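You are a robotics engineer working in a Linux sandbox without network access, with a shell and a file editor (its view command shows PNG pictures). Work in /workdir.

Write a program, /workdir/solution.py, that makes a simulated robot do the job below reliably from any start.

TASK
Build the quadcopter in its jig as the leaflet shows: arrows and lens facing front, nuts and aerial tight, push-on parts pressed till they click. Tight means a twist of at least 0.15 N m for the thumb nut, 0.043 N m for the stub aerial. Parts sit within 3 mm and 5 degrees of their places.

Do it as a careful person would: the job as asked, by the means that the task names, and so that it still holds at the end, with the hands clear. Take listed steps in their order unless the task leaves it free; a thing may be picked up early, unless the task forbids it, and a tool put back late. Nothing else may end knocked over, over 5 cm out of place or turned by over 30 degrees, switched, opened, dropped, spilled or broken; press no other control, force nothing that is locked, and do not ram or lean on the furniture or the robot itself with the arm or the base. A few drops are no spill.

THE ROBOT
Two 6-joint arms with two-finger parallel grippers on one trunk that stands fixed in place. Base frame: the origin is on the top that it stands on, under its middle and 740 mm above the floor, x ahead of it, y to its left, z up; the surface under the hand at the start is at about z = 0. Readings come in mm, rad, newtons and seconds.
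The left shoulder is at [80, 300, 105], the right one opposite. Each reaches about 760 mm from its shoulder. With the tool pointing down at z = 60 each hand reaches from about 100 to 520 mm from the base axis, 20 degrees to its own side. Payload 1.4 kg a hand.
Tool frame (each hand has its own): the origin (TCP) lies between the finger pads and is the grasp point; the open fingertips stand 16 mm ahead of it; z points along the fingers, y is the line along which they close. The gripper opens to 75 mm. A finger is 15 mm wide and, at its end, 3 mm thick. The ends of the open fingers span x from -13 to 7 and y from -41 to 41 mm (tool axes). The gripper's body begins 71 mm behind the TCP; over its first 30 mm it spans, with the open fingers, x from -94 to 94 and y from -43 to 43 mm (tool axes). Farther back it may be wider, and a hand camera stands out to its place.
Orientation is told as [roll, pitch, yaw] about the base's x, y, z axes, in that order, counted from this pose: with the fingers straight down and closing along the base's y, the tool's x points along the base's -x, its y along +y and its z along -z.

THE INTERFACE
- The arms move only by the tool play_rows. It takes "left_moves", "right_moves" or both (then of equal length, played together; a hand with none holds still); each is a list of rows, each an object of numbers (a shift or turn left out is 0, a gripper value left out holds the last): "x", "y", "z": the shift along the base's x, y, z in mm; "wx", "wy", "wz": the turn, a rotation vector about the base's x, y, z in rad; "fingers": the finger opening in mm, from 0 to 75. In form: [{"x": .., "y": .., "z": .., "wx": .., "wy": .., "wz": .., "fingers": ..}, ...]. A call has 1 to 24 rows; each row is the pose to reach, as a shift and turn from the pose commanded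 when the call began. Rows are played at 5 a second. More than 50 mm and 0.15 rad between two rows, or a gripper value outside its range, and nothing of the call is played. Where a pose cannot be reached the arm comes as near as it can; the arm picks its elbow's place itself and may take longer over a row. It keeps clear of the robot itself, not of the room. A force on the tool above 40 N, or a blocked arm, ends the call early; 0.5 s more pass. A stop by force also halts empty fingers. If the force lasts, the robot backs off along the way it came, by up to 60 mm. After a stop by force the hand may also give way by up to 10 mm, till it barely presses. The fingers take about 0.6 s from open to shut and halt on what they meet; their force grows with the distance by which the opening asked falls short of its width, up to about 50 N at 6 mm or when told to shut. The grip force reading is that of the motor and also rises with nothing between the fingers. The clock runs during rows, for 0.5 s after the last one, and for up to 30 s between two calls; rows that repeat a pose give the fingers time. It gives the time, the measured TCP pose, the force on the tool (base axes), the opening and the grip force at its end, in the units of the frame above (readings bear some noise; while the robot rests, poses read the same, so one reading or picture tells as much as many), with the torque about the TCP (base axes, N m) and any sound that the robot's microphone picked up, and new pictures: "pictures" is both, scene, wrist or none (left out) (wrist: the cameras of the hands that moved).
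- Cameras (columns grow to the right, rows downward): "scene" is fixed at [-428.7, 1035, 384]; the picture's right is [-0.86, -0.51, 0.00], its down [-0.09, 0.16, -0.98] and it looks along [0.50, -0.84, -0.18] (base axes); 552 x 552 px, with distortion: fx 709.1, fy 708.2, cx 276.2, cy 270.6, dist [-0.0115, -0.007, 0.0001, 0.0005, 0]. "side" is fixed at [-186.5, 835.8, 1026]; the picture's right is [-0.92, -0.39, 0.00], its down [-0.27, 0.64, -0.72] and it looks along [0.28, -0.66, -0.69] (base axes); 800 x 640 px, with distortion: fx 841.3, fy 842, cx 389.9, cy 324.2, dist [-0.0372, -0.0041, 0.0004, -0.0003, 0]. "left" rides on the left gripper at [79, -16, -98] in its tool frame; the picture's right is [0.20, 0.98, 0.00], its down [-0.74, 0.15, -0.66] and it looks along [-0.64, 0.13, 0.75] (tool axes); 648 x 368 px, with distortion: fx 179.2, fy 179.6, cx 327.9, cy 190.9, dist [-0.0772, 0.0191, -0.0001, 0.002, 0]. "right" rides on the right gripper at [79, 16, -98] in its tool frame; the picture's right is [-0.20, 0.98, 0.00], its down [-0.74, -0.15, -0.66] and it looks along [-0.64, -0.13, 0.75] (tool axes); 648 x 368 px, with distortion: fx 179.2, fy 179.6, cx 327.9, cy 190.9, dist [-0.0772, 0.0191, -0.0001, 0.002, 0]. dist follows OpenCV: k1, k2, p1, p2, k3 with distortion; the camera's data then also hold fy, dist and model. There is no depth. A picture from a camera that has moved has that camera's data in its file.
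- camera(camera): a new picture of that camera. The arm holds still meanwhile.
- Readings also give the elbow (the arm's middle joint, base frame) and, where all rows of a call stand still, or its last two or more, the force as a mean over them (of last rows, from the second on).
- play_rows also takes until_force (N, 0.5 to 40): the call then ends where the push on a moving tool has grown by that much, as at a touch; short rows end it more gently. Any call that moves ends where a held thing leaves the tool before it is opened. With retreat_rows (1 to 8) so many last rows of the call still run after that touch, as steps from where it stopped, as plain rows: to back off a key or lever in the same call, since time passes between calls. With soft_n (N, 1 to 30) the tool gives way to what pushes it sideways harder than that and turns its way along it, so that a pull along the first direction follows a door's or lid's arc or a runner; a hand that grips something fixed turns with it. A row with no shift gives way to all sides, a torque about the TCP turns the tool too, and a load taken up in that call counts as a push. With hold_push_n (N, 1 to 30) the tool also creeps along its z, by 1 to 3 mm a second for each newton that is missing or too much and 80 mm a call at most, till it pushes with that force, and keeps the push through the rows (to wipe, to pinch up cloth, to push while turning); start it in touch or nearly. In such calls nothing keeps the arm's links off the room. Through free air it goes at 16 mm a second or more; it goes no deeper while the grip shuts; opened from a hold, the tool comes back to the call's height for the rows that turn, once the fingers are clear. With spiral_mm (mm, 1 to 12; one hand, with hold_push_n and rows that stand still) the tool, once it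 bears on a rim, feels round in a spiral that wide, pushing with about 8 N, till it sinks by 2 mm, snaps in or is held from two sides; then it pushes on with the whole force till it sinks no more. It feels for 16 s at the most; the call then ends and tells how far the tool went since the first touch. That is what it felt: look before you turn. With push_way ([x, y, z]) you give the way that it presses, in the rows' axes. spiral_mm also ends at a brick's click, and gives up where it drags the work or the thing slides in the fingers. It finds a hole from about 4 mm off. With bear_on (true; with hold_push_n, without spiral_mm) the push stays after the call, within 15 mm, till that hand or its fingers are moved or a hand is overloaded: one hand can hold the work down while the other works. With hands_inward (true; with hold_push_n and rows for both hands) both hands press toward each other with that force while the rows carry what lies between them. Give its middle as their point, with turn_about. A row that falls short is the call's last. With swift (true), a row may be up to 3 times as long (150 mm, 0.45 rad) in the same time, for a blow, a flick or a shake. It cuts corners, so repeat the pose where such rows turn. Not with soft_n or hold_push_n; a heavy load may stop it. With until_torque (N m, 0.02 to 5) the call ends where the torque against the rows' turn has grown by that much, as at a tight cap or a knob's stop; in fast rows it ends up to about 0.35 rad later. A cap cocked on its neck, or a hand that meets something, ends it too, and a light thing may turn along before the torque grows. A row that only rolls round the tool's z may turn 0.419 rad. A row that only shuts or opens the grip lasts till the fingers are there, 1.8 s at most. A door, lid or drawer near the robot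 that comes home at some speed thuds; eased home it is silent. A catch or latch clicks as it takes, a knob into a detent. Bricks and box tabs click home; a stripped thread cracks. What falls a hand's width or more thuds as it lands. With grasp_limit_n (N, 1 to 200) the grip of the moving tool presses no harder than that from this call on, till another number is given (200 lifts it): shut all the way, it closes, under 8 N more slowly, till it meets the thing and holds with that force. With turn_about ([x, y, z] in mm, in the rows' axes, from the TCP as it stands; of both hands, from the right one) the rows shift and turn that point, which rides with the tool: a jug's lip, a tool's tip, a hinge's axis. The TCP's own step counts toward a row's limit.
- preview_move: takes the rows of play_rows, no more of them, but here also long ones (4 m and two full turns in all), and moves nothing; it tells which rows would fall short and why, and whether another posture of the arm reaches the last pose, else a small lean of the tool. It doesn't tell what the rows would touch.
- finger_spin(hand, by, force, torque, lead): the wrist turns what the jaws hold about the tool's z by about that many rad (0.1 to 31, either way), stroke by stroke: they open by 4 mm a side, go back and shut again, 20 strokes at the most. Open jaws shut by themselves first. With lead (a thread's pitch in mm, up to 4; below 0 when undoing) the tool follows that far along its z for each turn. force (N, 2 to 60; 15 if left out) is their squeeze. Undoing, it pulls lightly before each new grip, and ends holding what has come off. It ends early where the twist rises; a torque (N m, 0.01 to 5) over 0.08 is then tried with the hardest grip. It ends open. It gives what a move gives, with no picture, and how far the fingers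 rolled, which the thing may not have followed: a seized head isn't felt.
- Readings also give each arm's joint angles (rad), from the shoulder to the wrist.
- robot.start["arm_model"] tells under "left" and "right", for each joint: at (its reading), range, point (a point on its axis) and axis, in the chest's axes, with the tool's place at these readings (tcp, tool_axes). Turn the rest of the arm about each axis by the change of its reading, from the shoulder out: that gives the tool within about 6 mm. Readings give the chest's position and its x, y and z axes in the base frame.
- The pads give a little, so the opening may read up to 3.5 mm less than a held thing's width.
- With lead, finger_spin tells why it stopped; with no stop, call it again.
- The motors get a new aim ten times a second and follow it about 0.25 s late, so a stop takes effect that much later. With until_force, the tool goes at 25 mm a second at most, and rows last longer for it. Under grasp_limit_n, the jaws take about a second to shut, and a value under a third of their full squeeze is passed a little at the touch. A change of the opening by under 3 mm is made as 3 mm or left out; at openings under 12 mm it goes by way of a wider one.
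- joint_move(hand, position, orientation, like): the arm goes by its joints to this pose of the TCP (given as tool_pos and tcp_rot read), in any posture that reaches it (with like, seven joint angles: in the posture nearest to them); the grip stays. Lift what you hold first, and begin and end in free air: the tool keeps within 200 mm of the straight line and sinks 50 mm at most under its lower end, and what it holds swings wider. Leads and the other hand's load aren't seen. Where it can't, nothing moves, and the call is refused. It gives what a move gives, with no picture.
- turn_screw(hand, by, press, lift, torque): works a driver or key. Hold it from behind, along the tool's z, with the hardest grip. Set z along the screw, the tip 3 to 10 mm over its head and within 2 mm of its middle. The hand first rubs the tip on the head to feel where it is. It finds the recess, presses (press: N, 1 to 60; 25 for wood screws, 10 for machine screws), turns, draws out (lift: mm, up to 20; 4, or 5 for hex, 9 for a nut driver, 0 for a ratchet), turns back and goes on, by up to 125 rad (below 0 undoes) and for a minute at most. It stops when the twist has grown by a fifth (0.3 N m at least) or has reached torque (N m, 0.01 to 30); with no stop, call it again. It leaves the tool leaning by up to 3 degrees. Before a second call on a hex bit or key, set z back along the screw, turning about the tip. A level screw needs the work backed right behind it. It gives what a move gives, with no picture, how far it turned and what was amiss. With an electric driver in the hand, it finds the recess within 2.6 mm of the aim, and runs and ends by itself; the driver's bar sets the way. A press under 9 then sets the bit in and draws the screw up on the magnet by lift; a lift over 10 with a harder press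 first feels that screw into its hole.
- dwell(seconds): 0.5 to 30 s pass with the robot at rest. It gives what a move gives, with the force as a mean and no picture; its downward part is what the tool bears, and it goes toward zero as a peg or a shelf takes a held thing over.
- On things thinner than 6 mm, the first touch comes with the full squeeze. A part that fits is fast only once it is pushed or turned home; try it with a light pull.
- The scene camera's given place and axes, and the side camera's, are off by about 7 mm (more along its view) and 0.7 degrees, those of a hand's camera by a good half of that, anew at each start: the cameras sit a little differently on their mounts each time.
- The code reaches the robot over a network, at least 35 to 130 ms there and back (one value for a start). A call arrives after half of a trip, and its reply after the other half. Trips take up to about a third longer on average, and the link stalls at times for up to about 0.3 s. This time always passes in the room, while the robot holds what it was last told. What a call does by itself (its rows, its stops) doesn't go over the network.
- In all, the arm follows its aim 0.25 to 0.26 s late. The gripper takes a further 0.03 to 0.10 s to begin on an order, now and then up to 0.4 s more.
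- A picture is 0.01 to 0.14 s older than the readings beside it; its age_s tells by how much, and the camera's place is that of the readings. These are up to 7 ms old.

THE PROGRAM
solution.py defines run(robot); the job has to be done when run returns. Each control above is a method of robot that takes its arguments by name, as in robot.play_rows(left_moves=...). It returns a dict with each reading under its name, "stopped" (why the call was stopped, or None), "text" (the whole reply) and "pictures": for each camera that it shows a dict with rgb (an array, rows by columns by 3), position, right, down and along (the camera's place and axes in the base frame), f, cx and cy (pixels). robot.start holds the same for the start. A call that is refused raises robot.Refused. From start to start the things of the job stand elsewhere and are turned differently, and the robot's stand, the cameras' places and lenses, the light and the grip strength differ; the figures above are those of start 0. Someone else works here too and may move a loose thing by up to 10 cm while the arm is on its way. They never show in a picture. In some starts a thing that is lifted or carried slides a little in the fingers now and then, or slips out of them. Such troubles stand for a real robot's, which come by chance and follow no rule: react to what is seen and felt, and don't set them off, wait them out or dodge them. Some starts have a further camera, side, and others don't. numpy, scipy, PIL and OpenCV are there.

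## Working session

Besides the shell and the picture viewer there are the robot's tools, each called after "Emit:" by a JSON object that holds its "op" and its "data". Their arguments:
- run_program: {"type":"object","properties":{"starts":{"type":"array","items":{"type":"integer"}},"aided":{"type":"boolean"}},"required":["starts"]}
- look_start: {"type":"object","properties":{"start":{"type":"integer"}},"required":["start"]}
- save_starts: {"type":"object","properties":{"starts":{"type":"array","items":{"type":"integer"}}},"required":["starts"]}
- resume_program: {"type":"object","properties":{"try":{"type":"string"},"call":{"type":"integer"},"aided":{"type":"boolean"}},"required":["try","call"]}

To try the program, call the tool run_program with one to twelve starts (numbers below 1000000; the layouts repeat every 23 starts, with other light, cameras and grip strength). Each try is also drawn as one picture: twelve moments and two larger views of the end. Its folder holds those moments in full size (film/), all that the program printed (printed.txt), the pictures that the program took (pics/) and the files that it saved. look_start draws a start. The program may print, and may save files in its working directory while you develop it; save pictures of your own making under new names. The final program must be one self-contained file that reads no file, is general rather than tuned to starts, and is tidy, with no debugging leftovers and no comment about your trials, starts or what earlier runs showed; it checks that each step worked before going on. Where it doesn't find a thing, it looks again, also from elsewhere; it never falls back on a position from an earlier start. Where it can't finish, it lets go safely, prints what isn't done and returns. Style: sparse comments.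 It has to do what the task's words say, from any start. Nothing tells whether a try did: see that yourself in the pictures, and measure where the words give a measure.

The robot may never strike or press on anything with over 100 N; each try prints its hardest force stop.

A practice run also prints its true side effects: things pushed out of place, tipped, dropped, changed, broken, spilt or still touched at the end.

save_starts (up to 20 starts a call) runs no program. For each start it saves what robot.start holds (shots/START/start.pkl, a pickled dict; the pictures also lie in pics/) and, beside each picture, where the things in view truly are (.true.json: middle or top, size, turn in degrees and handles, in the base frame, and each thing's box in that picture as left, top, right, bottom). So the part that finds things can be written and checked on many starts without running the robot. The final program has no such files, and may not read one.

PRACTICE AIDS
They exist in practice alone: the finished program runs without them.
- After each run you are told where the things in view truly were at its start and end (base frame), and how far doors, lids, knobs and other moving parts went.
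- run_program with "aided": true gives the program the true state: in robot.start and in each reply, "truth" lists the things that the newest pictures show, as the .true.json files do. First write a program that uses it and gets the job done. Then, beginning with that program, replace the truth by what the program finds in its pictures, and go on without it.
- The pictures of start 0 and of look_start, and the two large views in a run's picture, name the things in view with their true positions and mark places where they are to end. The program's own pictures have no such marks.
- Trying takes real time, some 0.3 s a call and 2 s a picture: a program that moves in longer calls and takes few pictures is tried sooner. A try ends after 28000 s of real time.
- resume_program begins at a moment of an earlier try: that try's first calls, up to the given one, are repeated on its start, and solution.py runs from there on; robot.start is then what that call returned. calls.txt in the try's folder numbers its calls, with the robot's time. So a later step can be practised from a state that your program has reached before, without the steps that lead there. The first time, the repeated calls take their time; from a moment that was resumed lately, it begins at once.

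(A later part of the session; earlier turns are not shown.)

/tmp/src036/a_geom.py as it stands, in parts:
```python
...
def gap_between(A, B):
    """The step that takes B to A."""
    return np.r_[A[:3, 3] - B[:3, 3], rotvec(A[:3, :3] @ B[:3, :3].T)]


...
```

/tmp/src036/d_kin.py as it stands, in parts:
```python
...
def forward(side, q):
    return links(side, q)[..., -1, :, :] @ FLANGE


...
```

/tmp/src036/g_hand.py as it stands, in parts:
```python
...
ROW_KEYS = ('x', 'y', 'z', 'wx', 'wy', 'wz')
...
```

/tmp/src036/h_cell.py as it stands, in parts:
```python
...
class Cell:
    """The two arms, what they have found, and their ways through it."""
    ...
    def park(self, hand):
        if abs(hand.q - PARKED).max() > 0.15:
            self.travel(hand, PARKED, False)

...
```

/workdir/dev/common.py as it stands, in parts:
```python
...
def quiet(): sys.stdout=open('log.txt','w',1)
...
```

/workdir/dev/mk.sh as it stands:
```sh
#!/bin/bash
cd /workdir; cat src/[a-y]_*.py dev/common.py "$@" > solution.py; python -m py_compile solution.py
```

Emit:
{"op": "run_program", "data": {"starts": [69,70,71,72,73,74,75,76,77,78,79,80], "aided": true}}

```text
start 69: the program ran to its end; ended at 1899 s after 972 calls; force stops 0; side effects: none; picture: runs/036_start69/film.png
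truly, at the start (base frame, mm): motor arm middle [304.0, 113.0, 14.0], turned -177.0 degrees; motor arm middle [166.0, 13.0, 14.0], turned -161.0 degrees; motor arm middle [453.0, 48.0, 14.0], turned 169.0 degrees; motor arm middle [396.0, 188.0, 14.0], turned 98.0 degrees; power board middle [108.0, -134.0, 10.0], turned -150.0 degrees; small battery middle [489.0, 198.0, 13.0], turned 88.0 degrees; thumb nut middle [342.0, 157.0, 10.0], turned -91.0 degrees; thumb nut middle [250.0, 210.0, 10.0], turned -90.0 degrees; thumb nut middle [295.0, 269.0, 10.0], turned -129.0 degrees; thumb nut middle [238.0, 267.0, 10.0], turned -121.0 degrees; flight controller middle [548.0, -389.0, 5.0], turned 136.0 degrees; dome cover middle [246.0, -215.0, 20.0], turned -71.0 degrees; nose camera middle [160.0, 114.0, 12.0], turned 71.0 degrees; stub aerial middle [364.0, 319.0, 7.0], turned -75.0 degrees; positioning puck middle [421.0, -238.0, 12.0], turned -117.0 degrees; teal propeller middle [472.0, -350.0, 9.0], turned -137.0 degrees
truly, at the end (base frame, mm): motor arm middle [332.0, -133.0, 44.0], turned -135.0 degrees; motor arm middle [437.0, -133.0, 44.0], turned -44.0 degrees; motor arm middle [335.0, -26.0, 44.0], turned 131.0 degrees; motor arm middle [438.0, -28.0, 44.0], turned 43.0 degrees; power board middle [384.0, -79.0, 44.0], turned -91.0 degrees; small battery middle [454.0, -80.0, 43.0], turned -90.0 degrees; thumb nut middle [419.0, -46.0, 47.0], turned -157.0 degrees; thumb nut middle [351.0, -114.0, 47.0], turned 111.0 degrees; thumb nut middle [419.0, -114.0, 47.0], turned 106.0 degrees; thumb nut middle [351.0, -46.0, 47.0], turned 120.0 degrees; flight controller middle [384.0, -79.0, 54.0], turned -91.0 degrees; dome cover middle [384.0, -79.0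, 58.0], turned -8.0 degrees; nose camera middle [318.0, -79.0, 42.0], turned -90.0 degrees; stub aerial middle [384.0, -140.0, 57.0], turned -93.0 degrees; positioning puck middle [386.0, -20.0, 47.0], turned 45.0 degrees; teal propeller middle [465.0, -160.0, 60.0], turned 135.0 degrees

start 70: the program ran to its end; ended at 2121 s after 1120 calls; force stops 0; side effects: none; picture: runs/036_start70/film.png
truly, at the start (base frame, mm): motor arm middle [236.0, -12.0, 14.0], turned -106.0 degrees; motor arm middle [333.0, 321.0, 14.0], turned 145.0 degrees; motor arm middle [382.0, 220.0, 14.0], turned -14.0 degrees; motor arm middle [208.0, 124.0, 14.0], turned 154.0 degrees; power board middle [333.0, -106.0, 10.0], turned -91.0 degrees; small battery middle [116.0, 391.0, 13.0], turned -82.0 degrees; thumb nut middle [235.0, 354.0, 10.0], turned -125.0 degrees; thumb nut middle [181.0, 483.0, 10.0], turned -85.0 degrees; thumb nut middle [457.0, 442.0, 10.0], turned -105.0 degrees; thumb nut middle [337.0, 451.0, 10.0], turned -168.0 degrees; flight controller middle [232.0, -259.0, 5.0], turned 54.0 degrees; dome cover middle [620.0, -245.0, 20.0], turned -177.0 degrees; nose camera middle [610.0, 368.0, 12.0], turned 178.0 degrees; stub aerial middle [428.0, 509.0, 21.0], turned -118.0 degrees; positioning puck middle [302.0, -226.0, 12.0], turned -26.0 degrees; teal propeller middle [141.0, -91.0, 9.0], turned 129.0 degrees
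truly, at the end (base frame, mm): motor arm middle [334.0, 124.0, 44.0], turned 132.0 degrees; motor arm middle [330.0, 19.0, 44.0], turned -139.0 degrees; motor arm middle [437.0, 18.0, 44.0], turned -44.0 degrees; motor arm middle [436.0, 124.0, 44.0], turned 47.0 degrees; power board middle [384.0, 71.0, 44.0], turned -90.0 degrees; small battery middle [454.0, 70.0, 43.0], turned 90.0 degrees; thumb nut middle [419.0, 104.0, 47.0], turned -120.0 degrees; thumb nut middle [220.0, 558.0, 10.0], turned -77.0 degrees; thumb nut middle [351.0, 36.0, 47.0], turned -20.0 degrees; thumb nut middle [419.0, 36.0, 47.0], turned 55.0 degrees; flight controller middle [384.0, 71.0, 54.0], turned -90.0 degrees; dome cover middle [384.0, 71.0, 58.0], turned 102.0 degrees; nose camera middle [318.0, 70.0, 42.0], turned -91.0 degrees; stub aerial middle [384.0, 10.0, 57.0], turned 107.0 degrees; positioning puck middle [385.0, 130.0, 47.0], turned -148.0 degrees; teal propeller middle [465.0, -9.0, 60.0], turned 136.0 degrees

start 71: the program ran to its end; ended at 1926 s after 939 calls; force stops 0; side effects: none; picture: runs/036_start71/film.png
truly, at the start (base frame, mm): motor arm middle [234.0, 320.0, 14.0], turned 80.0 degrees; motor arm middle [386.0, 210.0, 14.0], turned -167.0 degrees; motor arm middle [460.0, 300.0, 14.0], turned -62.0 degrees; motor arm middle [340.0, 332.0, 14.0], turned -82.0 degrees; power board middle [226.0, -120.0, 10.0], turned 44.0 degrees; small battery middle [166.0, 398.0, 13.0], turned 51.0 degrees; thumb nut middle [257.0, 421.0, 10.0], turned -65.0 degrees; thumb nut middle [262.0, 485.0, 10.0], turned -63.0 degrees; thumb nut middle [388.0, 401.0, 10.0], turned -86.0 degrees; thumb nut middle [335.0, 497.0, 10.0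], turned -96.0 degrees; flight controller middle [201.0, 18.0, 5.0], turned 48.0 degrees; dome cover middle [280.0, -362.0, 20.0], turned -136.0 degrees; nose camera middle [479.0, 400.0, 12.0], turned 145.0 degrees; stub aerial middle [433.0, 460.0, 21.0], turned -92.0 degrees; positioning puck middle [343.0, -112.0, 12.0], turned -175.0 degrees; teal propeller middle [210.0, 108.0, 9.0], turned 105.0 degrees
truly, at the end (base frame, mm): motor arm middle [331.0, 18.0, 44.0], turned -137.0 degrees; motor arm middle [333.0, 123.0, 44.0], turned 134.0 degrees; motor arm middle [438.0, 18.0, 44.0], turned -43.0 degrees; motor arm middle [437.0, 124.0, 44.0], turned 47.0 degrees; power board middle [384.0, 70.0, 44.0], turned -91.0 degrees; small battery middle [453.0, 69.0, 43.0], turned 90.0 degrees; thumb nut middle [419.0, 104.0, 47.0], turned -31.0 degrees; thumb nut middle [351.0, 36.0, 47.0], turned -4.0 degrees; thumb nut middle [419.0, 36.0, 47.0], turned 174.0 degrees; thumb nut middle [351.0, 104.0, 47.0], turned 176.0 degrees; flight controller middle [384.0, 70.0, 54.0], turned -91.0 degrees; dome cover middle [384.0, 70.0, 58.0], turned -75.0 degrees; nose camera middle [318.0, 71.0, 42.0], turned -91.0 degrees; stub aerial middle [384.0, 10.0, 57.0], turned -167.0 degrees; positioning puck middle [386.0, 130.0, 47.0], turned 133.0 degrees; teal propeller middle [466.0, -8.0, 60.0], turned 138.0 degrees

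start 72: the program ran to its end; ended at 2021 s after 1030 calls; force stops 0; side effects: none; picture: runs/036_start72/film.png
truly, at the start (base frame, mm): motor arm middle [87.0, 46.0, 14.0], turned -100.0 degrees; motor arm middle [162.0, 415.0, 14.0], turned -92.0 degrees; motor arm middle [171.0, 277.0, 14.0], turned -91.0 degrees; motor arm middle [396.0, 164.0, 14.0], turned -27.0 degrees; power board middle [262.0, -173.0, 10.0], turned -26.0 degrees; small battery middle [294.0, 238.0, 13.0], turned -128.0 degrees; thumb nut middle [226.0, 240.0, 10.0], turned -116.0 degrees; thumb nut middle [328.0, 377.0, 10.0], turned 3.0 degrees; thumb nut middle [268.0, 357.0, 10.0], turned -88.0 degrees; thumb nut middle [250.0, 446.0, 10.0], turned -92.0 degrees; flight controller middle [154.0, -351.0, 5.0], turned -179.0 degrees; dome cover middle [283.0, -336.0, 20.0], turned -26.0 degrees; nose camera middle [412.0, 307.0, 12.0], turned 110.0 degrees; stub aerial middle [392.0, 464.0, 7.0], turned 119.0 degrees; positioning puck middle [127.0, -40.0, 12.0], turned 92.0 degrees; teal propeller middle [57.0, -137.0, 9.0], turned -94.0 degrees
truly, at the end (base frame, mm): motor arm middle [281.0, -32.0, 44.0], turned -137.0 degrees; motor arm middle [283.0, 72.0, 44.0], turned 135.0 degrees; motor arm middle [388.0, -32.0, 44.0], turned -43.0 degrees; motor arm middle [387.0, 74.0, 44.0], turned 48.0 degrees; power board middle [334.0, 20.0, 44.0], turned -90.0 degrees; small battery middle [404.0, 19.0, 43.0], turned -90.0 degrees; thumb nut middle [301.0, -14.0, 47.0], turned -105.0 degrees; thumb nut middle [369.0, -14.0, 47.0], turned -110.0 degrees; thumb nut middle [369.0, 54.0, 47.0], turned -96.0 degrees; thumb nut middle [301.0, 54.0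, 47.0], turned -52.0 degrees; flight controller middle [334.0, 20.0, 54.0], turned -90.0 degrees; dome cover middle [334.0, 20.0, 58.0], turned 78.0 degrees; nose camera middle [269.0, 20.0, 42.0], turned -91.0 degrees; stub aerial middle [335.0, -40.0, 57.0], turned 141.0 degrees; positioning puck middle [335.0, 80.0, 47.0], turned -159.0 degrees; teal propeller middle [255.0, 99.0, 60.0], turned -45.0 degrees

start 73: the program ran to its end; ended at 1831 s after 917 calls; force stops 0; side effects: none; picture: runs/036_start73/film.png
truly, at the start (base frame, mm): motor arm middle [202.0, 23.0, 14.0], turned -120.0 degrees; motor arm middle [317.0, 288.0, 14.0], turned 35.0 degrees; motor arm middle [371.0, 174.0, 14.0], turned -3.0 degrees; motor arm middle [542.0, 320.0, 14.0], turned -42.0 degrees; power board middle [217.0, -205.0, 10.0], turned 127.0 degrees; small battery middle [244.0, 178.0, 13.0], turned -141.0 degrees; thumb nut middle [191.0, 323.0, 10.0], turned -77.0 degrees; thumb nut middle [136.0, 398.0, 10.0], turned -36.0 degrees; thumb nut middle [403.0, 357.0, 10.0], turned -100.0 degrees; thumb nut middle [318.0, 414.0, 10.0], turned -91.0 degrees; flight controller middle [249.0, -68.0, 5.0], turned -158.0 degrees; dome cover middle [380.0, -388.0, 20.0], turned -167.0 degrees; nose camera middle [507.0, 459.0, 12.0], turned -81.0 degrees; stub aerial middle [371.0, 454.0, 21.0], turned -110.0 degrees; positioning puck middle [392.0, -145.0, 12.0], turned -171.0 degrees; teal propeller middle [280.0, -431.0, 9.0], turned -26.0 degrees
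truly, at the end (base frame, mm): motor arm middle [435.0, -35.0, 44.0], turned -49.0 degrees; motor arm middle [440.0, 71.0, 44.0], turned 41.0 degrees; motor arm middle [333.0, -33.0, 44.0], turned -134.0 degrees; motor arm middle [334.0, 74.0, 44.0], turned 133.0 degrees; power board middle [386.0, 19.0, 44.0], turned -91.0 degrees; small battery middle [454.0, 20.0, 43.0], turned -91.0 degrees; thumb nut middle [351.0, -14.0, 47.0], turned 117.0 degrees; thumb nut middle [351.0, 54.0, 47.0], turned 157.0 degrees; thumb nut middle [419.0, -14.0, 47.0], turned 148.0 degrees; thumb nut middle [419.0, 54.0, 47.0], turned 178.0 degrees; flight controller middle [386.0, 19.0, 54.0], turned -90.0 degrees; dome cover middle [386.0, 19.0, 58.0], turned -155.0 degrees; nose camera middle [319.0, 21.0, 42.0], turned -90.0 degrees; stub aerial middle [384.0, -40.0, 57.0], turned 113.0 degrees; positioning puck middle [386.0, 80.0, 47.0], turned 135.0 degrees; teal propeller middle [308.0, 102.0, 60.0], turned 133.0 degrees

start 74: the program ran to its end; ended at 1961 s after 1035 calls; force stops 0; side effects: none; picture: runs/036_start74/film.png
truly, at the start (base frame, mm): motor arm middle [231.0, 53.0, 14.0], turned -35.0 degrees; motor arm middle [533.0, 328.0, 14.0], turned -121.0 degrees; motor arm middle [313.0, 150.0, 14.0], turned 165.0 degrees; motor arm middle [402.0, 65.0, 14.0], turned -30.0 degrees; power board middle [399.0, -321.0, 10.0], turned -19.0 degrees; small battery middle [143.0, 178.0, 13.0], turned 141.0 degrees; thumb nut middle [343.0, 218.0, 10.0], turned -112.0 degrees; thumb nut middle [239.0, 353.0, 10.0], turned -123.0 degrees; thumb nut middle [425.0, 209.0, 10.0], turned -90.0 degrees; thumb nut middle [350.0, 312.0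, 10.0], turned -64.0 degrees; flight controller middle [161.0, -412.0, 5.0], turned -38.0 degrees; dome cover middle [271.0, -496.0, 20.0], turned -155.0 degrees; nose camera middle [485.0, 66.0, 12.0], turned -22.0 degrees; stub aerial middle [278.0, 220.0, 7.0], turned -52.0 degrees; positioning puck middle [185.0, -84.0, 12.0], turned 173.0 degrees; teal propeller middle [423.0, -448.0, 9.0], turned -177.0 degrees
truly, at the end (base frame, mm): motor arm middle [437.0, -27.0, 44.0], turned 45.0 degrees; motor arm middle [332.0, -132.0, 44.0], turned -134.0 degrees; motor arm middle [334.0, -26.0, 44.0], turned 132.0 degrees; motor arm middle [438.0, -131.0, 44.0], turned -42.0 degrees; power board middle [384.0, -79.0, 44.0], turned -91.0 degrees; small battery middle [453.0, -80.0, 43.0], turned 90.0 degrees; thumb nut middle [419.0, -46.0, 47.0], turned 147.0 degrees; thumb nut middle [351.0, -46.0, 47.0], turned -125.0 degrees; thumb nut middle [419.0, -114.0, 47.0], turned -85.0 degrees; thumb nut middle [351.0, -114.0, 47.0], turned -169.0 degrees; dome cover middle [384.0, -79.0, 58.0], turned -111.0 degrees; nose camera middle [318.0, -79.0, 42.0], turned -91.0 degrees; stub aerial middle [384.0, -140.0, 57.0], turned -146.0 degrees; positioning puck middle [385.0, -20.0, 47.0], turned 63.0 degrees; teal propeller middle [467.0, -157.0, 60.0], turned 138.0 degrees; orange propeller middle [305.0, -160.0, 60.0], turned 47.0 degrees

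start 75: the program ran to its end; ended at 1862 s after 916 calls; force stops 0; side effects: none; picture: runs/036_start75/film.png
truly, at the start (base frame, mm): motor arm middle [213.0, 114.0, 14.0], turned -40.0 degrees; motor arm middle [560.0, 380.0, 14.0], turned 180.0 degrees; motor arm middle [426.0, 205.0, 14.0], turned -110.0 degrees; motor arm middle [539.0, 256.0, 14.0], turned -19.0 degrees; power board middle [142.0, -169.0, 10.0], turned 75.0 degrees; small battery middle [152.0, 222.0, 13.0], turned -55.0 degrees; thumb nut middle [352.0, 272.0, 10.0], turned -71.0 degrees; thumb nut middle [270.0, 376.0, 10.0], turned -90.0 degrees; thumb nut middle [363.0, 324.0, 10.0], turned -67.0 degrees; thumb nut middle [292.0, 443.0, 10.0], turned -119.0 degrees; flight controller middle [409.0, -202.0, 5.0], turned 167.0 degrees; dome cover middle [275.0, -335.0, 20.0], turned -25.0 degrees; nose camera middle [356.0, 183.0, 12.0], turned -165.0 degrees; stub aerial middle [263.0, 310.0, 7.0], turned 79.0 degrees; positioning puck middle [388.0, -149.0, 12.0], turned -17.0 degrees; teal propeller middle [226.0, -82.0, 9.0], turned -14.0 degrees
truly, at the end (base frame, mm): motor arm middle [436.0, -33.0, 44.0], turned -47.0 degrees; motor arm middle [334.0, 74.0, 44.0], turned 132.0 degrees; motor arm middle [439.0, 71.0, 44.0], turned 42.0 degrees; motor arm middle [332.0, -33.0, 44.0], turned -135.0 degrees; power board middle [385.0, 20.0, 44.0], turned -91.0 degrees; small battery middle [454.0, 21.0, 43.0], turned 90.0 degrees; thumb nut middle [419.0, -14.0, 47.0], turned -178.0 degrees; thumb nut middle [419.0, 54.0, 47.0], turned 175.0 degrees; thumb nut middle [351.0, -14.0, 47.0], turned 162.0 degrees; thumb nut middle [351.0, 54.0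, 47.0], turned 113.0 degrees; flight controller middle [385.0, 20.0, 54.0], turned -92.0 degrees; dome cover middle [385.0, 20.0, 58.0], turned -54.0 degrees; nose camera middle [319.0, 21.0, 42.0], turned -90.0 degrees; stub aerial middle [385.0, -40.0, 57.0], turned -69.0 degrees; positioning puck middle [386.0, 80.0, 47.0], turned -137.0 degrees; teal propeller middle [463.0, -62.0, 60.0], turned -47.0 degrees

start 76: the program ran to its end; ended at 1876 s after 965 calls; force stops 0; side effects: none; picture: runs/036_start76/film.png
truly, at the start (base frame, mm): motor arm middle [472.0, 216.0, 14.0], turned -125.0 degrees; motor arm middle [206.0, 24.0, 14.0], turned -62.0 degrees; motor arm middle [435.0, 348.0, 14.0], turned 2.0 degrees; motor arm middle [262.0, 167.0, 14.0], turned -15.0 degrees; power board middle [300.0, -224.0, 10.0], turned 17.0 degrees; small battery middle [212.0, 225.0, 13.0], turned -5.0 degrees; thumb nut middle [135.0, 313.0, 10.0], turned -103.0 degrees; thumb nut middle [207.0, 331.0, 10.0], turned -96.0 degrees; thumb nut middle [321.0, 303.0, 10.0], turned -54.0 degrees; thumb nut middle [306.0, 436.0, 10.0], turned -83.0 degrees; flight controller middle [433.0, -225.0, 5.0], turned -130.0 degrees; dome cover middle [364.0, -388.0, 20.0], turned 31.0 degrees; nose camera middle [496.0, 443.0, 12.0], turned 136.0 degrees; stub aerial middle [250.0, 430.0, 7.0], turned -137.0 degrees; positioning puck middle [207.0, -78.0, 12.0], turned -89.0 degrees; teal propeller middle [124.0, -169.0, 9.0], turned -175.0 degrees
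truly, at the end (base frame, mm): motor arm middle [332.0, -33.0, 44.0], turned -135.0 degrees; motor arm middle [438.0, 72.0, 44.0], turned 45.0 degrees; motor arm middle [436.0, -34.0, 44.0], turned -48.0 degrees; motor arm middle [335.0, 74.0, 44.0], turned 131.0 degrees; power board middle [384.0, 20.0, 44.0], turned -91.0 degrees; small battery middle [454.0, 19.0, 43.0], turned 90.0 degrees; thumb nut middle [351.0, 54.0, 47.0], turned -139.0 degrees; thumb nut middle [351.0, -14.0, 47.0], turned 94.0 degrees; thumb nut middle [419.0, 54.0, 47.0], turned -114.0 degrees; thumb nut middle [419.0, -14.0, 47.0], turned 137.0 degrees; flight controller middle [384.0, 20.0, 54.0], turned -91.0 degrees; dome cover middle [384.0, 20.0, 58.0], turned 44.0 degrees; nose camera middle [319.0, 21.0, 42.0], turned -90.0 degrees; stub aerial middle [384.0, -40.0, 57.0], turned 0.0 degrees; positioning puck middle [386.0, 80.0, 47.0], turned 115.0 degrees; teal propeller middle [462.0, -63.0, 60.0], turned -47.0 degrees

start 77: the program ran to its end; ended at 812 s after 310 calls; force stops 0; side effects: none; picture: runs/036_start77/film.png
truly, at the start (base frame, mm): motor arm middle [439.0, 394.0, 14.0], turned 90.0 degrees; motor arm middle [173.0, -28.0, 14.0], turned 145.0 degrees; motor arm middle [445.0, 101.0, 14.0], turned -7.0 degrees; motor arm middle [440.0, 214.0, 14.0], turned 133.0 degrees; power board middle [304.0, -212.0, 10.0], turned 91.0 degrees; small battery middle [277.0, 229.0, 13.0], turned -70.0 degrees; thumb nut middle [173.0, 230.0, 10.0], turned -92.0 degrees; thumb nut middle [220.0, 374.0, 10.0], turned -105.0 degrees; thumb nut middle [354.0, 290.0, 10.0], turned -74.0 degrees; thumb nut middle [216.0, 280.0, 10.0],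 turned -128.0 degrees; flight controller middle [380.0, -400.0, 5.0], turned -175.0 degrees; dome cover middle [580.0, -340.0, 20.0], turned -159.0 degrees; nose camera middle [589.0, 274.0, 12.0], turned -107.0 degrees; stub aerial middle [529.0, 341.0, 7.0], turned -138.0 degrees; positioning puck middle [438.0, -174.0, 12.0], turned -19.0 degrees; teal propeller middle [349.0, -305.0, 9.0], turned -29.0 degrees
truly, at the end (base frame, mm): motor arm middle [439.0, 394.0, 14.0], turned 90.0 degrees; motor arm middle [438.0, 23.0, 44.0], turned 44.0 degrees; motor arm middle [437.0, -84.0, 44.0], turned -46.0 degrees; motor arm middle [331.0, -82.0, 44.0], turned -136.0 degrees; power board middle [304.0, -212.0, 10.0], turned 91.0 degrees; small battery middle [277.0, 229.0, 13.0], turned -70.0 degrees; thumb nut middle [173.0, 230.0, 10.0], turned -92.0 degrees; thumb nut middle [220.0, 374.0, 10.0], turned -105.0 degrees; thumb nut middle [354.0, 290.0, 10.0], turned -74.0 degrees; thumb nut middle [216.0, 280.0, 10.0], turned -128.0 degrees; flight controller middle [380.0, -400.0, 5.0], turned -175.0 degrees; dome cover middle [580.0, -340.0, 20.0], turned -159.0 degrees; nose camera middle [589.0, 274.0, 12.0], turned -107.0 degrees; stub aerial middle [529.0, 341.0, 7.0], turned -138.0 degrees; positioning puck middle [438.0, -174.0, 12.0], turned -19.0 degrees; teal propeller middle [349.0, -305.0, 9.0], turned -29.0 degrees

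start 78: the program ran to its end; ended at 488 s after 231 calls; force stops 0; side effects: none; picture: runs/036_start78/film.png
truly, at the start (base frame, mm): motor arm middle [164.0, 255.0, 14.0], turned -78.0 degrees; motor arm middle [239.0, 231.0, 14.0], turned 98.0 degrees; motor arm middle [659.0, 396.0, 14.0], turned -55.0 degrees; motor arm middle [355.0, 265.0, 14.0], turned -55.0 degrees; power board middle [172.0, 59.0, 10.0], turned -17.0 degrees; small battery middle [432.0, 362.0, 13.0], turned 34.0 degrees; thumb nut middle [271.0, 404.0, 10.0], turned 94.0 degrees; thumb nut middle [268.0, 454.0, 10.0], turned -62.0 degrees; thumb nut middle [267.0, 318.0, 10.0], turned -55.0 degrees; thumb nut middle [407.0, 427.0, 10.0], turned -77.0 degrees; flight controller middle [396.0, -269.0, 5.0], turned 156.0 degrees; dome cover middle [169.0, -321.0, 20.0], turned -62.0 degrees; nose camera middle [71.0, 454.0, 12.0], turned -83.0 degrees; stub aerial middle [357.0, 352.0, 21.0], turned -123.0 degrees; positioning puck middle [454.0, -366.0, 12.0], turned 171.0 degrees; teal propeller middle [232.0, -56.0, 9.0], turned 172.0 degrees
truly, at the end (base frame, mm): motor arm middle [164.0, 255.0, 14.0], turned -78.0 degrees; motor arm middle [438.0, 122.0, 44.0], turned 44.0 degrees; motor arm middle [659.0, 396.0, 14.0], turned -55.0 degrees; motor arm middle [437.0, 17.0, 44.0], turned -46.0 degrees; power board middle [172.0, 59.0, 10.0], turned -17.0 degrees; small battery middle [432.0, 362.0, 13.0], turned 34.0 degrees; thumb nut middle [271.0, 404.0, 10.0], turned 94.0 degrees; thumb nut middle [268.0, 454.0, 10.0], turned -62.0 degrees; thumb nut middle [267.0, 318.0, 10.0], turned -55.0 degrees; thumb nut middle [407.0, 427.0, 10.0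], turned -77.0 degrees; flight controller middle [396.0, -269.0, 5.0], turned 156.0 degrees; dome cover middle [169.0, -321.0, 20.0], turned -62.0 degrees; nose camera middle [71.0, 454.0, 12.0], turned -83.0 degrees; stub aerial middle [357.0, 352.0, 21.0], turned -123.0 degrees; positioning puck middle [454.0, -366.0, 12.0], turned 171.0 degrees; teal propeller middle [232.0, -56.0, 9.0], turned 172.0 degrees

start 79: the program ran to its end; ended at 2128 s after 1063 calls; force stops 0; side effects: none; picture: runs/036_start79/film.png
truly, at the start (base frame, mm): motor arm middle [521.0, 250.0, 14.0], turned 167.0 degrees; motor arm middle [451.0, 108.0, 14.0], turned 21.0 degrees; motor arm middle [385.0, 185.0, 14.0], turned -6.0 degrees; motor arm middle [253.0, 78.0, 14.0], turned -75.0 degrees; power board middle [289.0, -299.0, 10.0], turned -89.0 degrees; small battery middle [190.0, 327.0, 13.0], turned -133.0 degrees; thumb nut middle [158.0, 186.0, 10.0], turned -69.0 degrees; thumb nut middle [180.0, 235.0, 10.0], turned -121.0 degrees; thumb nut middle [347.0, 258.0, 10.0], turned -125.0 degrees; thumb nut middle [264.0, 227.0, 10.0], turned -81.0 degrees; flight controller middle [221.0, -24.0, 5.0], turned 47.0 degrees; dome cover middle [154.0, -402.0, 20.0], turned 52.0 degrees; nose camera middle [473.0, 184.0, 12.0], turned 170.0 degrees; stub aerial middle [418.0, 331.0, 21.0], turned -68.0 degrees; positioning puck middle [391.0, -248.0, 12.0], turned 40.0 degrees; teal propeller middle [506.0, -413.0, 9.0], turned -144.0 degrees
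truly, at the end (base frame, mm): motor arm middle [332.0, -132.0, 44.0], turned -135.0 degrees; motor arm middle [438.0, -28.0, 44.0], turned 44.0 degrees; motor arm middle [334.0, -26.0, 44.0], turned 132.0 degrees; motor arm middle [438.0, -133.0, 44.0], turned -44.0 degrees; power board middle [385.0, -81.0, 44.0], turned -90.0 degrees; small battery middle [454.0, -81.0, 43.0], turned 90.0 degrees; thumb nut middle [419.0, -114.0, 47.0], turned -139.0 degrees; thumb nut middle [351.0, -46.0, 47.0], turned 119.0 degrees; thumb nut middle [419.0, -46.0, 47.0], turned 178.0 degrees; thumb nut middle [351.0, -114.0, 47.0], turned 58.0 degrees; flight controller middle [385.0, -81.0, 54.0], turned -91.0 degrees; dome cover middle [385.0, -81.0, 58.0], turned -145.0 degrees; nose camera middle [319.0, -80.0, 42.0], turned -90.0 degrees; stub aerial middle [385.0, -140.0, 57.0], turned -24.0 degrees; positioning puck middle [386.0, -20.0, 47.0], turned 85.0 degrees; teal propeller middle [309.0, 3.0, 60.0], turned -48.0 degrees

start 80: the program ran to its end; ended at 1231 s after 553 calls; force stops 0; side effects: quad flight is still touched; picture: runs/036_start80/film.png
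truly, at the start (base frame, mm): motor arm middle [210.0, 119.0, 14.0], turned 168.0 degrees; motor arm middle [141.0, 250.0, 14.0], turned 100.0 degrees; motor arm middle [354.0, 135.0, 14.0], turned 87.0 degrees; motor arm middle [524.0, 270.0, 14.0], turned 145.0 degrees; power board middle [339.0, -258.0, 10.0], turned -108.0 degrees; small battery middle [419.0, 269.0, 13.0], turned -164.0 degrees; thumb nut middle [257.0, 221.0, 10.0], turned 19.0 degrees; thumb nut middle [244.0, 349.0, 10.0], turned 38.0 degrees; thumb nut middle [351.0, 243.0, 10.0], turned -82.0 degrees; thumb nut middle [306.0, 290.0, 10.0], turned -85.0 degrees; flight controller middle [649.0, -477.0, 5.0], turned -141.0 degrees; dome cover middle [352.0, -386.0, 20.0], turned 3.0 degrees; nose camera middle [352.0, 355.0, 12.0], turned 19.0 degrees; stub aerial middle [425.0, 360.0, 7.0], turned 154.0 degrees; positioning puck middle [463.0, -371.0, 12.0], turned 140.0 degrees; teal propeller middle [159.0, -64.0, 9.0], turned 57.0 degrees
truly, at the end (base frame, mm): motor arm middle [438.0, -28.0, 44.0], turned 44.0 degrees; motor arm middle [332.0, -132.0, 44.0], turned -136.0 degrees; motor arm middle [438.0, -132.0, 44.0], turned -43.0 degrees; motor arm middle [334.0, -25.0, 44.0], turned 131.0 degrees; power board middle [384.0, -80.0, 44.0], turned -91.0 degrees; small battery middle [419.0, 269.0, 13.0], turned -164.0 degrees; thumb nut middle [351.0, -114.0, 47.0], turned -50.0 degrees; thumb nut middle [351.0, -46.0, 47.0], turned -151.0 degrees; thumb nut middle [419.0, -46.0, 47.0], turned -136.0 degrees; thumb nut middle [419.0, -114.0, 47.0], turned 90.0 degrees; flight controller middle [264.0, -300.0, 182.0], turned -178.0 degrees; dome cover middle [352.0, -386.0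, 20.0], turned 3.0 degrees; nose camera middle [352.0, 355.0, 12.0], turned 19.0 degrees; stub aerial middle [425.0, 360.0, 7.0], turned 154.0 degrees; positioning puck middle [463.0, -371.0, 12.0], turned 140.0 degrees; teal propeller middle [159.0, -64.0, 9.0], turned 57.0 degrees
```

```bash
cd /workdir; cat > /tmp/s.sh <<'E'
#!/bin/bash
for f in /workdir/runs/$1_*/log.txt; do echo "--- $(basename $(dirname $f)) $(grep -c '^== ' $f) legs"; grep '^\(Trying\|While\|!!!!\|ALL\|END\|missing\|clearing\|CLICK\|sol\.\|[A-Za-z]*Error\|Stopping\|Not done\|The quad\)' $f | cut -c1-130 | uniq -c | head -${N:-14}; done
E
chmod +x /tmp/s.sh; /tmp/s.sh 036
```

```text
--- 036_start69 28 legs
      1 missing []
      1 Trying again: the right arm was held up on its way.
      1 ALL DONE []
      1 END t 1899 cpu 142 rss 271
--- 036_start70 29 legs
      1 missing []
      1 Trying again: the motor arm has slid in the fingers.
      1 Trying again: the thumb nut is not where it was.
      1 !!!! GIVEUP no thumb nut is to be found
      1 Trying again: the dome cover has slid in the fingers.
      1 ALL DONE ['a thumb nut cannot be seen in its place']
      1 END t 2121 cpu 156 rss 266
--- 036_start71 26 legs
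      1 missing []
      1 Trying again: something has been moved.
      1 Trying again: the flight controller has slid in the fingers.
      1 ALL DONE []
      1 END t 1926 cpu 133 rss 268
--- 036_start72 30 legs
      1 missing []
      1 Trying again: the left hand has met something.
      1 Trying again: the motor arm has slipped out.
      1 Trying again: the left arm has no free way.
      1 ALL DONE []
      1 END t 2021 cpu 152 rss 273
--- 036_start73 26 legs
      1 missing []
      1 Trying again: the motor arm is not where it was.
      1 ALL DONE []
      1 END t 1831 cpu 133 rss 261
--- 036_start74 27 legs
      1 missing []
      1 Trying again: the nose camera is not where it was.
      1 ALL DONE []
      1 END t 1961 cpu 138 rss 267
--- 036_start75 28 legs
      1 missing []
      4 Trying again: the left arm was held up on its way.
      1 ALL DONE []
      1 END t 1862 cpu 127 rss 272
--- 036_start76 27 legs
      1 missing []
      1 ALL DONE []
      1 END t 1876 cpu 142 rss 259
--- 036_start77 3 legs
      1 missing ['motor arm']
      1 clearing teal propeller [ 490. -120.    7.] None 6.4713932604538735
      1 !!!! GIVEUP no motor arm is to be found
      1 sol.GiveUp: no motor arm is to be found
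      1 END t 812 cpu 273 rss 274
--- 036_start78 16 legs
      1 missing []
     14 Trying again: the left arm was held up on its way.
      1 !!!! GIVEUP the motor arm could not be fitted
      1 sol.GiveUp: the motor arm could not be fitted
      1 END t 488 cpu 54 rss 258
--- 036_start79 30 legs
      1 missing []
      1 Trying again: the motor arm is not where it was.
      1 ALL DONE []
      1 END t 2128 cpu 154 rss 258
--- 036_start80 14 legs
      1 missing []
      1 Trying again: something has been moved.
      1 Trying again: there is no place to put the flight controller down.
      3 While recovering: there is no place to put the flight controller down.
      1 !!!! GIVEUP the flight controller could not be put down
      1 sol.Fault: there is no place to put the flight controller down
      1 sol.GiveUp: the flight controller could not be put down
      3 While recovering: there is no place to put the flight controller down.
      1 END t 1231 cpu 76 rss 261
```

```bash
cd /workdir && grep -B3 -A1 "^held up" runs/036_start78/log.txt | cut -c1-230 | head -24; echo; grep -B2 "^held up" runs/036_start75/log.txt runs/036_start69/log.txt | cut -c1-250; echo; grep -A14 "^## step 9 " runs/036_start80/log.txt | cut -c1-200; echo; grep -B4 -A4 "thumb nut is not where" runs/036_start70/log.txt | cut -c1-200
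```

```text
fitted #13 sup 0.67 ext 394 match 0.36 shown 0.90 [ 0.6 -0.  -0.1 -0.1 -0.2 -0. ]
## step 2 call 133 t 295 cpu 46 rss 258
== motor arm [163. 239.] left last cost 0.4 pen 0.0 tilt 0/0 t 294.9
held up left hand out of reach, approached as far as the arm can: row 3 (row 3: the arm would meet the robot's body; short by 9.0 mm and 0.0 rad) [-0.38 -0.51  2.52  1.18  1.61  0.99] [-0.41 -0.54  2.57  1.17  1.62  0.97] gap 30.2
Trying again: the left arm was held up on its way.
== motor arm [164. 239.] left last cost 0.9 pen 0.0 tilt 9/9 t 306.9
held up left hand out of reach, approached as far as the arm can: row 2 (row 2: the arm would meet the robot's body; short by 10.0 mm and 0.0 rad) [-0.19 -0.59  2.52  1.2   1.76  1.18] [-0.21 -0.64  2.59  1.19  1.76  1.16] gap 30.
Trying again: the left arm was held up on its way.
== motor arm [164. 239.] left last cost 1.0 pen 0.0 tilt 9/9 t 316.5
held up left hand out of reach, approached as far as the arm can: row 2 (row 2: the arm would meet the robot's body; short by 9.0 mm and 0.0 rad) [ 0.02 -0.59  2.52  1.3   1.46 -1.75] [ 0.05 -0.65  2.59  1.29  1.46 -1.71] gap 30.2
Trying again: the left arm was held up on its way.
== motor arm [164. 239.] left last cost 2.3 pen 0.0 tilt 18/18 t 332.5
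held up left hand out of reach, approached as far as the arm can: row 12 (row 12: the arm would meet the robot's body; short by 1.0 mm and 0.052 rad) [-0.08 -0.29  2.32  1.42  1.65 -0.05] [-0.67 -0.31  2.35  1.4   1.42  0.69] gap 
Trying again: the left arm was held up on its way.
== motor arm [164. 238.] left last cost 2.4 pen 0.0 tilt 18/18 t 341.4
held up left hand out of reach, approached as far as the arm can: row 2 (row 2: the arm would meet the robot's body; short by 13.0 mm and 0.0 rad) [ 0.01 -0.63  2.51  1.23  1.92  1.37] [ 0.03 -0.69  2.6   1.23  1.92  1.39] gap 30.
Trying again: the left arm was held up on its way.
== motor arm [164. 238.] left last cost 4.0 pen 0.0 tilt 18/18 t 354.8
held up left hand out of reach, approached as far as the arm can: row 2 (row 2: the arm would meet the robot's body; short by 5.0 mm and 0.0 rad) [ 0.7  -0.47  2.58  1.22  1.88 -1.05] [ 0.77 -0.48  2.63  1.22  1.87 -0.98] gap 29.9
Trying again: the left arm was held up on its way.
== motor arm [164. 239.] left last cost 5.1 pen 0.0 tilt 27/27 t 371.6
held up left hand out of reach, approached as far as the arm can: row 2 (row 2: the arm would meet the robot's body; short by 9.0 mm and 0.0 rad) [ 0.28 -0.59  2.53  1.29  2.08  1.68] [ 0.3  -0.65  2.6   1.3   2.08  1.71] gap 30.2
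Trying again: the left arm was held up on its way.
== motor arm [163. 238.] left last cost 3.6 pen 0.0 tilt 18/18 t 385.6

runs/036_start75/log.txt-## step 11 call 487 t 1104 cpu 55 rss 260
runs/036_start75/log.txt-== battery [161. 222.] left last cost 3.8 pen 0.0 tilt 18/18 t 1104.5
runs/036_start75/log.txt:held up left hand out of reach, approached as far as the arm can: row 2 (row 2: the arm would meet the robot's body; short by 8.0 mm and 0.0 rad) [-0.77 -0.56  2.46  1.21  1.27 -1.36] [-0.78 -0.61  2.53  1.2   1.26 -1.38] gap
runs/036_start75/log.txt-Trying again: the left arm was held up on its way.
runs/036_start75/log.txt-== battery [161. 222.] left last cost 4.4 pen 0.0 tilt 18/18 t 1120.6
runs/036_start75/log.txt:held up left hand out of reach, approached as far as the arm can: row 3 (row 3: the arm would meet the robot's body; short by 8.0 mm and 0.0 rad) [-0.58 -0.5   2.45  1.32  1.87  1.96] [-0.58 -0.52  2.49  1.31  1.87  1.96] gap
runs/036_start75/log.txt-Trying again: the left arm was held up on its way.
runs/036_start75/log.txt-== battery [161. 222.] left last cost 6.0 pen 0.0 tilt 27/27 t 1140.0
runs/036_start75/log.txt:held up left hand out of reach, approached as far as the arm can: row 2 (row 2: the arm would meet the robot's body; short by 12.0 mm and 0.0 rad) [-1.06 -0.52  2.45  1.29  1.1  -1.68] [-1.   -0.59  2.54  1.25  1.1  -1.62] ga
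runs/036_start75/log.txt-Trying again: the left arm was held up on its way.
runs/036_start75/log.txt-== battery [162. 222.] left via cost 6.5 pen 0.0 tilt 0/0 t 1159.2
runs/036_start75/log.txt:held up left hand out of reach, approached as far as the arm can: row 3 (row 3: the arm would meet the robot's body; short by 7.0 mm and 0.0 rad) [-0.39 -0.46  2.46  1.17  1.57 -1.  ] [-0.38 -0.48  2.5   1.16  1.57 -0.99] gap
--
runs/036_start69/log.txt-## step 4 call 215 t 392 cpu 47 rss 254
runs/036_start69/log.txt-== power board [ 101. -135.] right last cost 0.4 pen 0.0 tilt 0/0 t 392.5
runs/036_start69/log.txt:held up right hand out of reach, approached as far as the arm can: row 18 (row 18: the arm would meet the robot's body; short by 2.0 mm and 0.14 rad) [ 1.52 -0.5   2.28  1.38  1.67 -0.17] [ 1.07 -0.44  2.28  1.31  1.54  0.58]

## step 9 call 524 t 1172 cpu 61 rss 261
== flight controller [ 656. -480.] right via cost 11.8 pen 2.1 tilt 42/42 t 1171.6
hover #78 sup 0.55 ext 345 match 0.57 shown 1.00 [ 5.6  2.   0.   0.  -0.   1.1] gap 52.8 F [-2.  -0.3  0.4]
closed #79 sup 0.20 ext 304 match 0.58 shown 0.99 [ 1.2  0.8  0.  -0.  -0.  -0. ] gap 31.2 F [ 1.1 -0.3  1.2] [-2.7  0.7 -0.8  0.   1.1 -0. ]
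held #80 sup 0.56 ext 204 match 0.81 shown 1.00 [-4.97 -0.68 -4.77 -0.1   0.34  0.02] [0.47 0.51 0.37 0.66 0.3  0.84] slid 12.4
Trying again: there is no place to put the flight controller down.
While recovering: there is no place to put the flight controller down.
While recovering: there is no place to put the flight controller down.
While recovering: there is no place to put the flight controller down.
!!!! GIVEUP the flight controller could not be put down
Traceback (most recent call last):
  File "solution.py", line 2250, in do_step
    self.put_down(leg, goal)
    ~~~~~~~~~~~~~^^^^^^^^^^^
  File "solution.py", line 1900, in put_down

fitted #44 sup 0.64 ext 1144 match 0.60 shown 0.94 [-0.2  0.8  0.1  0.  -0.4 -0.1]
## step 5 call 237 t 410 cpu 40 rss 257
== thumb nut [165. 485.] left last cost 2.6 pen 0.0 tilt 0/0 t 410.2
hover #45 sup 0.00 ext 157 match -0.50 shown 1.00 [ 0. -0.  0.  0.  0. -0.] gap 38.9 F [ 0.1  0.7 -0.5]
Trying again: the thumb nut is not where it was.
== thumb nut [219. 355.] left last cost 2.6 pen 0.0 tilt 0/0 t 502.4
hover #46 sup 0.82 ext 159 match 0.28 shown 1.00 [ 0.9 -0.6 -0.   0.   0.   0.2] gap 38.9 F [-0.4 -0.7  0.3]
closed #47 sup 0.62 ext 145 match 0.16 shown 0.99 [ 0.9  0.1  0.  -0.   0.   0.1] gap 23.8 F [ 0.4  0.5 -0.2] [ 0.2 -0.   0.3  0.1 -0.3  0. ]
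goal [401.2 103.4  37.8]
```

```bash
cd /workdir && cat > dev/e17.py <<'E'
def run(robot):
    quiet(); c=Cell(robot); rng=np.random.default_rng(0); h=c.hands[0]
    for x in c.hands: c.park(x)
    T0=forward('left',h.aim)
    for q in ([-0.41,-0.54,2.57,1.17,1.62,0.97],[-0.3,-0.29,2.35,1.42,1.65,-0.05],[0,-0.8,2.75,1.2,1.57,1.5],[0,-0.2,2.2,1.2,1.57,1.5]):
        q=np.array(q)
        for n in (1,6):
            Ts=forward('left',np.linspace(h.aim,q,n+1)[1:])
            t=time.time(); r=robot.preview_move(left_moves=[dict(zip(ROW_KEYS,gap_between(T,T0).tolist())) for T in Ts])
            print(q,n,{k:v for k,v in r.items() if not k.startswith(('left','right','chest'))},time.time()-t)
E
dev/mk.sh dev/e17.py
```

```text
(no output)
```

Emit:
{"op": "run_program", "data": {"starts": [0], "aided": true}}

```text
start 0: the program crashed; ended at 3 s after 1 calls; force stops 0; side effects: none; picture: runs/037_start0/film.png
truly, at the start (base frame, mm): motor arm middle [304.0, 113.0, 14.0], turned -177.0 degrees; motor arm middle [166.0, 13.0, 14.0], turned -161.0 degrees; motor arm middle [453.0, 48.0, 14.0], turned 169.0 degrees; motor arm middle [396.0, 188.0, 14.0], turned 98.0 degrees; power board middle [108.0, -134.0, 10.0], turned -150.0 degrees; small battery middle [489.0, 198.0, 13.0], turned 88.0 degrees; thumb nut middle [342.0, 157.0, 10.0], turned -91.0 degrees; thumb nut middle [250.0, 210.0, 10.0], turned -90.0 degrees; thumb nut middle [295.0, 269.0, 10.0], turned -129.0 degrees; thumb nut middle [238.0, 267.0, 10.0], turned -121.0 degrees; flight controller middle [548.0, -389.0, 5.0], turned 136.0 degrees; dome cover middle [246.0, -215.0, 20.0], turned -71.0 degrees; nose camera middle [160.0, 114.0, 12.0], turned 71.0 degrees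; stub aerial middle [364.0, 319.0, 7.0], turned -75.0 degrees; positioning puck middle [421.0, -238.0, 12.0], turned -117.0 degrees; teal propeller middle [472.0, -350.0, 9.0], turned -137.0 degrees
truly, at the end (base frame, mm): motor arm middle [304.0, 113.0, 14.0], turned -177.0 degrees; motor arm middle [166.0, 13.0, 14.0], turned -161.0 degrees; motor arm middle [453.0, 48.0, 14.0], turned 169.0 degrees; motor arm middle [396.0, 188.0, 14.0], turned 98.0 degrees; power board middle [108.0, -134.0, 10.0], turned -150.0 degrees; small battery middle [489.0, 198.0, 13.0], turned 88.0 degrees; thumb nut middle [342.0, 157.0, 10.0], turned -91.0 degrees; thumb nut middle [250.0, 210.0, 10.0], turned -90.0 degrees; thumb nut middle [295.0, 269.0, 10.0], turned -129.0 degrees; thumb nut middle [238.0, 267.0, 10.0], turned -121.0 degrees; flight controller middle [548.0, -389.0, 5.0], turned 136.0 degrees; dome cover middle [246.0, -215.0, 20.0], turned -71.0 degrees; nose camera middle [160.0, 114.0, 12.0], turned 71.0 degrees; stub aerial middle [364.0, 319.0, 7.0], turned -75.0 degrees; positioning puck middle [421.0, -238.0, 12.0], turned -117.0 degrees; teal propeller middle [472.0, -350.0, 9.0], turned -137.0 degrees
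Traceback (most recent call last):
  File "solution.py", line 2430, in run
    for x in c.hands: c.park(x)
                      ~~~~~~^^^
  File "solution.py", line 1317, in park
    self.travel(hand, PARKED, False)
    ~~~~~~~~~~~^^^^^^^^^^^^^^^^^^^^^
  File "solution.py", line 1329, in travel
    hand.sweep(step)
    ~~~~~~~~~~^^^^^^
  File "solution.py", line 1120, in sweep
    stopped = self.play(aims)
  File "solution.py", line 2402, in _logged
    put('plays.pkl',dict(side=self.side,a0=a0,q0=q0,aims=np.array(aims),q=self.q,how=how,stopped=r,force=self.force,torque=np.array(R[self.side+'_torque']),t=R['time_s'],n=getattr(self.robot,'n',0),said=said(self),fingers=fingers,gap=self.gap))
    ~~~^^^^^^^^^^^^^^^^^^^^^^^^^^^^^^^^^^^^^^^^^^^^^^^^^^^^^^^^^^^^^^^^^^^^^^^^^^^^^^^^^^^^^^^^^^^^^^^^^^^^^^^^^^^^^^^^^^^^^^^^^^^^^^^^^^^^^^^^^^^^^^^^^^^^^^^^^^^^^^^^^^^^^^^^^^^^^^^^^^^^^^^^^^^^^^^^^^^^^^^^^^^^^^^^^^^^^^^^^^^^^^^^^^^^^^^^^^^^^
  File "solution.py", line 2365, in put
    with open(name,'ab') as f: pickle.dump(x,f)
                               ~~~~~~~~~~~^^^^^
AttributeError: Can't get local object 'Robot.__getattr__.<locals>.call'
```

```bash
cd /workdir && cut -c1-900 runs/037_start0/log.txt
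```

```text
(no output)
```

```bash
cd /workdir && sed -i 's/quiet(); c=Cell(robot)/quiet(); robot=Counted(robot); c=Cell(robot)/' dev/e17.py && dev/mk.sh dev/e17.py
```

```text
(no output)
```

Emit:
{"op": "run_program", "data": {"starts": [0], "aided": true}}

```text
start 0: the program ran to its end; ended at 6 s after 10 calls; force stops 0; side effects: none; picture: runs/038_start0/film.png
truly, at the start (base frame, mm): motor arm middle [304.0, 113.0, 14.0], turned -177.0 degrees; motor arm middle [166.0, 13.0, 14.0], turned -161.0 degrees; motor arm middle [453.0, 48.0, 14.0], turned 169.0 degrees; motor arm middle [396.0, 188.0, 14.0], turned 98.0 degrees; power board middle [108.0, -134.0, 10.0], turned -150.0 degrees; small battery middle [489.0, 198.0, 13.0], turned 88.0 degrees; thumb nut middle [342.0, 157.0, 10.0], turned -91.0 degrees; thumb nut middle [250.0, 210.0, 10.0], turned -90.0 degrees; thumb nut middle [295.0, 269.0, 10.0], turned -129.0 degrees; thumb nut middle [238.0, 267.0, 10.0], turned -121.0 degrees; flight controller middle [548.0, -389.0, 5.0], turned 136.0 degrees; dome cover middle [246.0, -215.0, 20.0], turned -71.0 degrees; nose camera middle [160.0, 114.0, 12.0], turned 71.0 degrees; stub aerial middle [364.0, 319.0, 7.0], turned -75.0 degrees; positioning puck middle [421.0, -238.0, 12.0], turned -117.0 degrees; teal propeller middle [472.0, -350.0, 9.0], turned -137.0 degrees
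truly, at the end (base frame, mm): motor arm middle [304.0, 113.0, 14.0], turned -177.0 degrees; motor arm middle [166.0, 13.0, 14.0], turned -161.0 degrees; motor arm middle [453.0, 48.0, 14.0], turned 169.0 degrees; motor arm middle [396.0, 188.0, 14.0], turned 98.0 degrees; power board middle [108.0, -134.0, 10.0], turned -150.0 degrees; small battery middle [489.0, 198.0, 13.0], turned 88.0 degrees; thumb nut middle [342.0, 157.0, 10.0], turned -91.0 degrees; thumb nut middle [250.0, 210.0, 10.0], turned -90.0 degrees; thumb nut middle [295.0, 269.0, 10.0], turned -129.0 degrees; thumb nut middle [238.0, 267.0, 10.0], turned -121.0 degrees; flight controller middle [548.0, -389.0, 5.0], turned 136.0 degrees; dome cover middle [246.0, -215.0, 20.0], turned -71.0 degrees; nose camera middle [160.0, 114.0, 12.0], turned 71.0 degrees; stub aerial middle [364.0, 319.0, 7.0], turned -75.0 degrees; positioning puck middle [421.0, -238.0, 12.0], turned -117.0 degrees; teal propeller middle [472.0, -350.0, 9.0], turned -137.0 degrees
```

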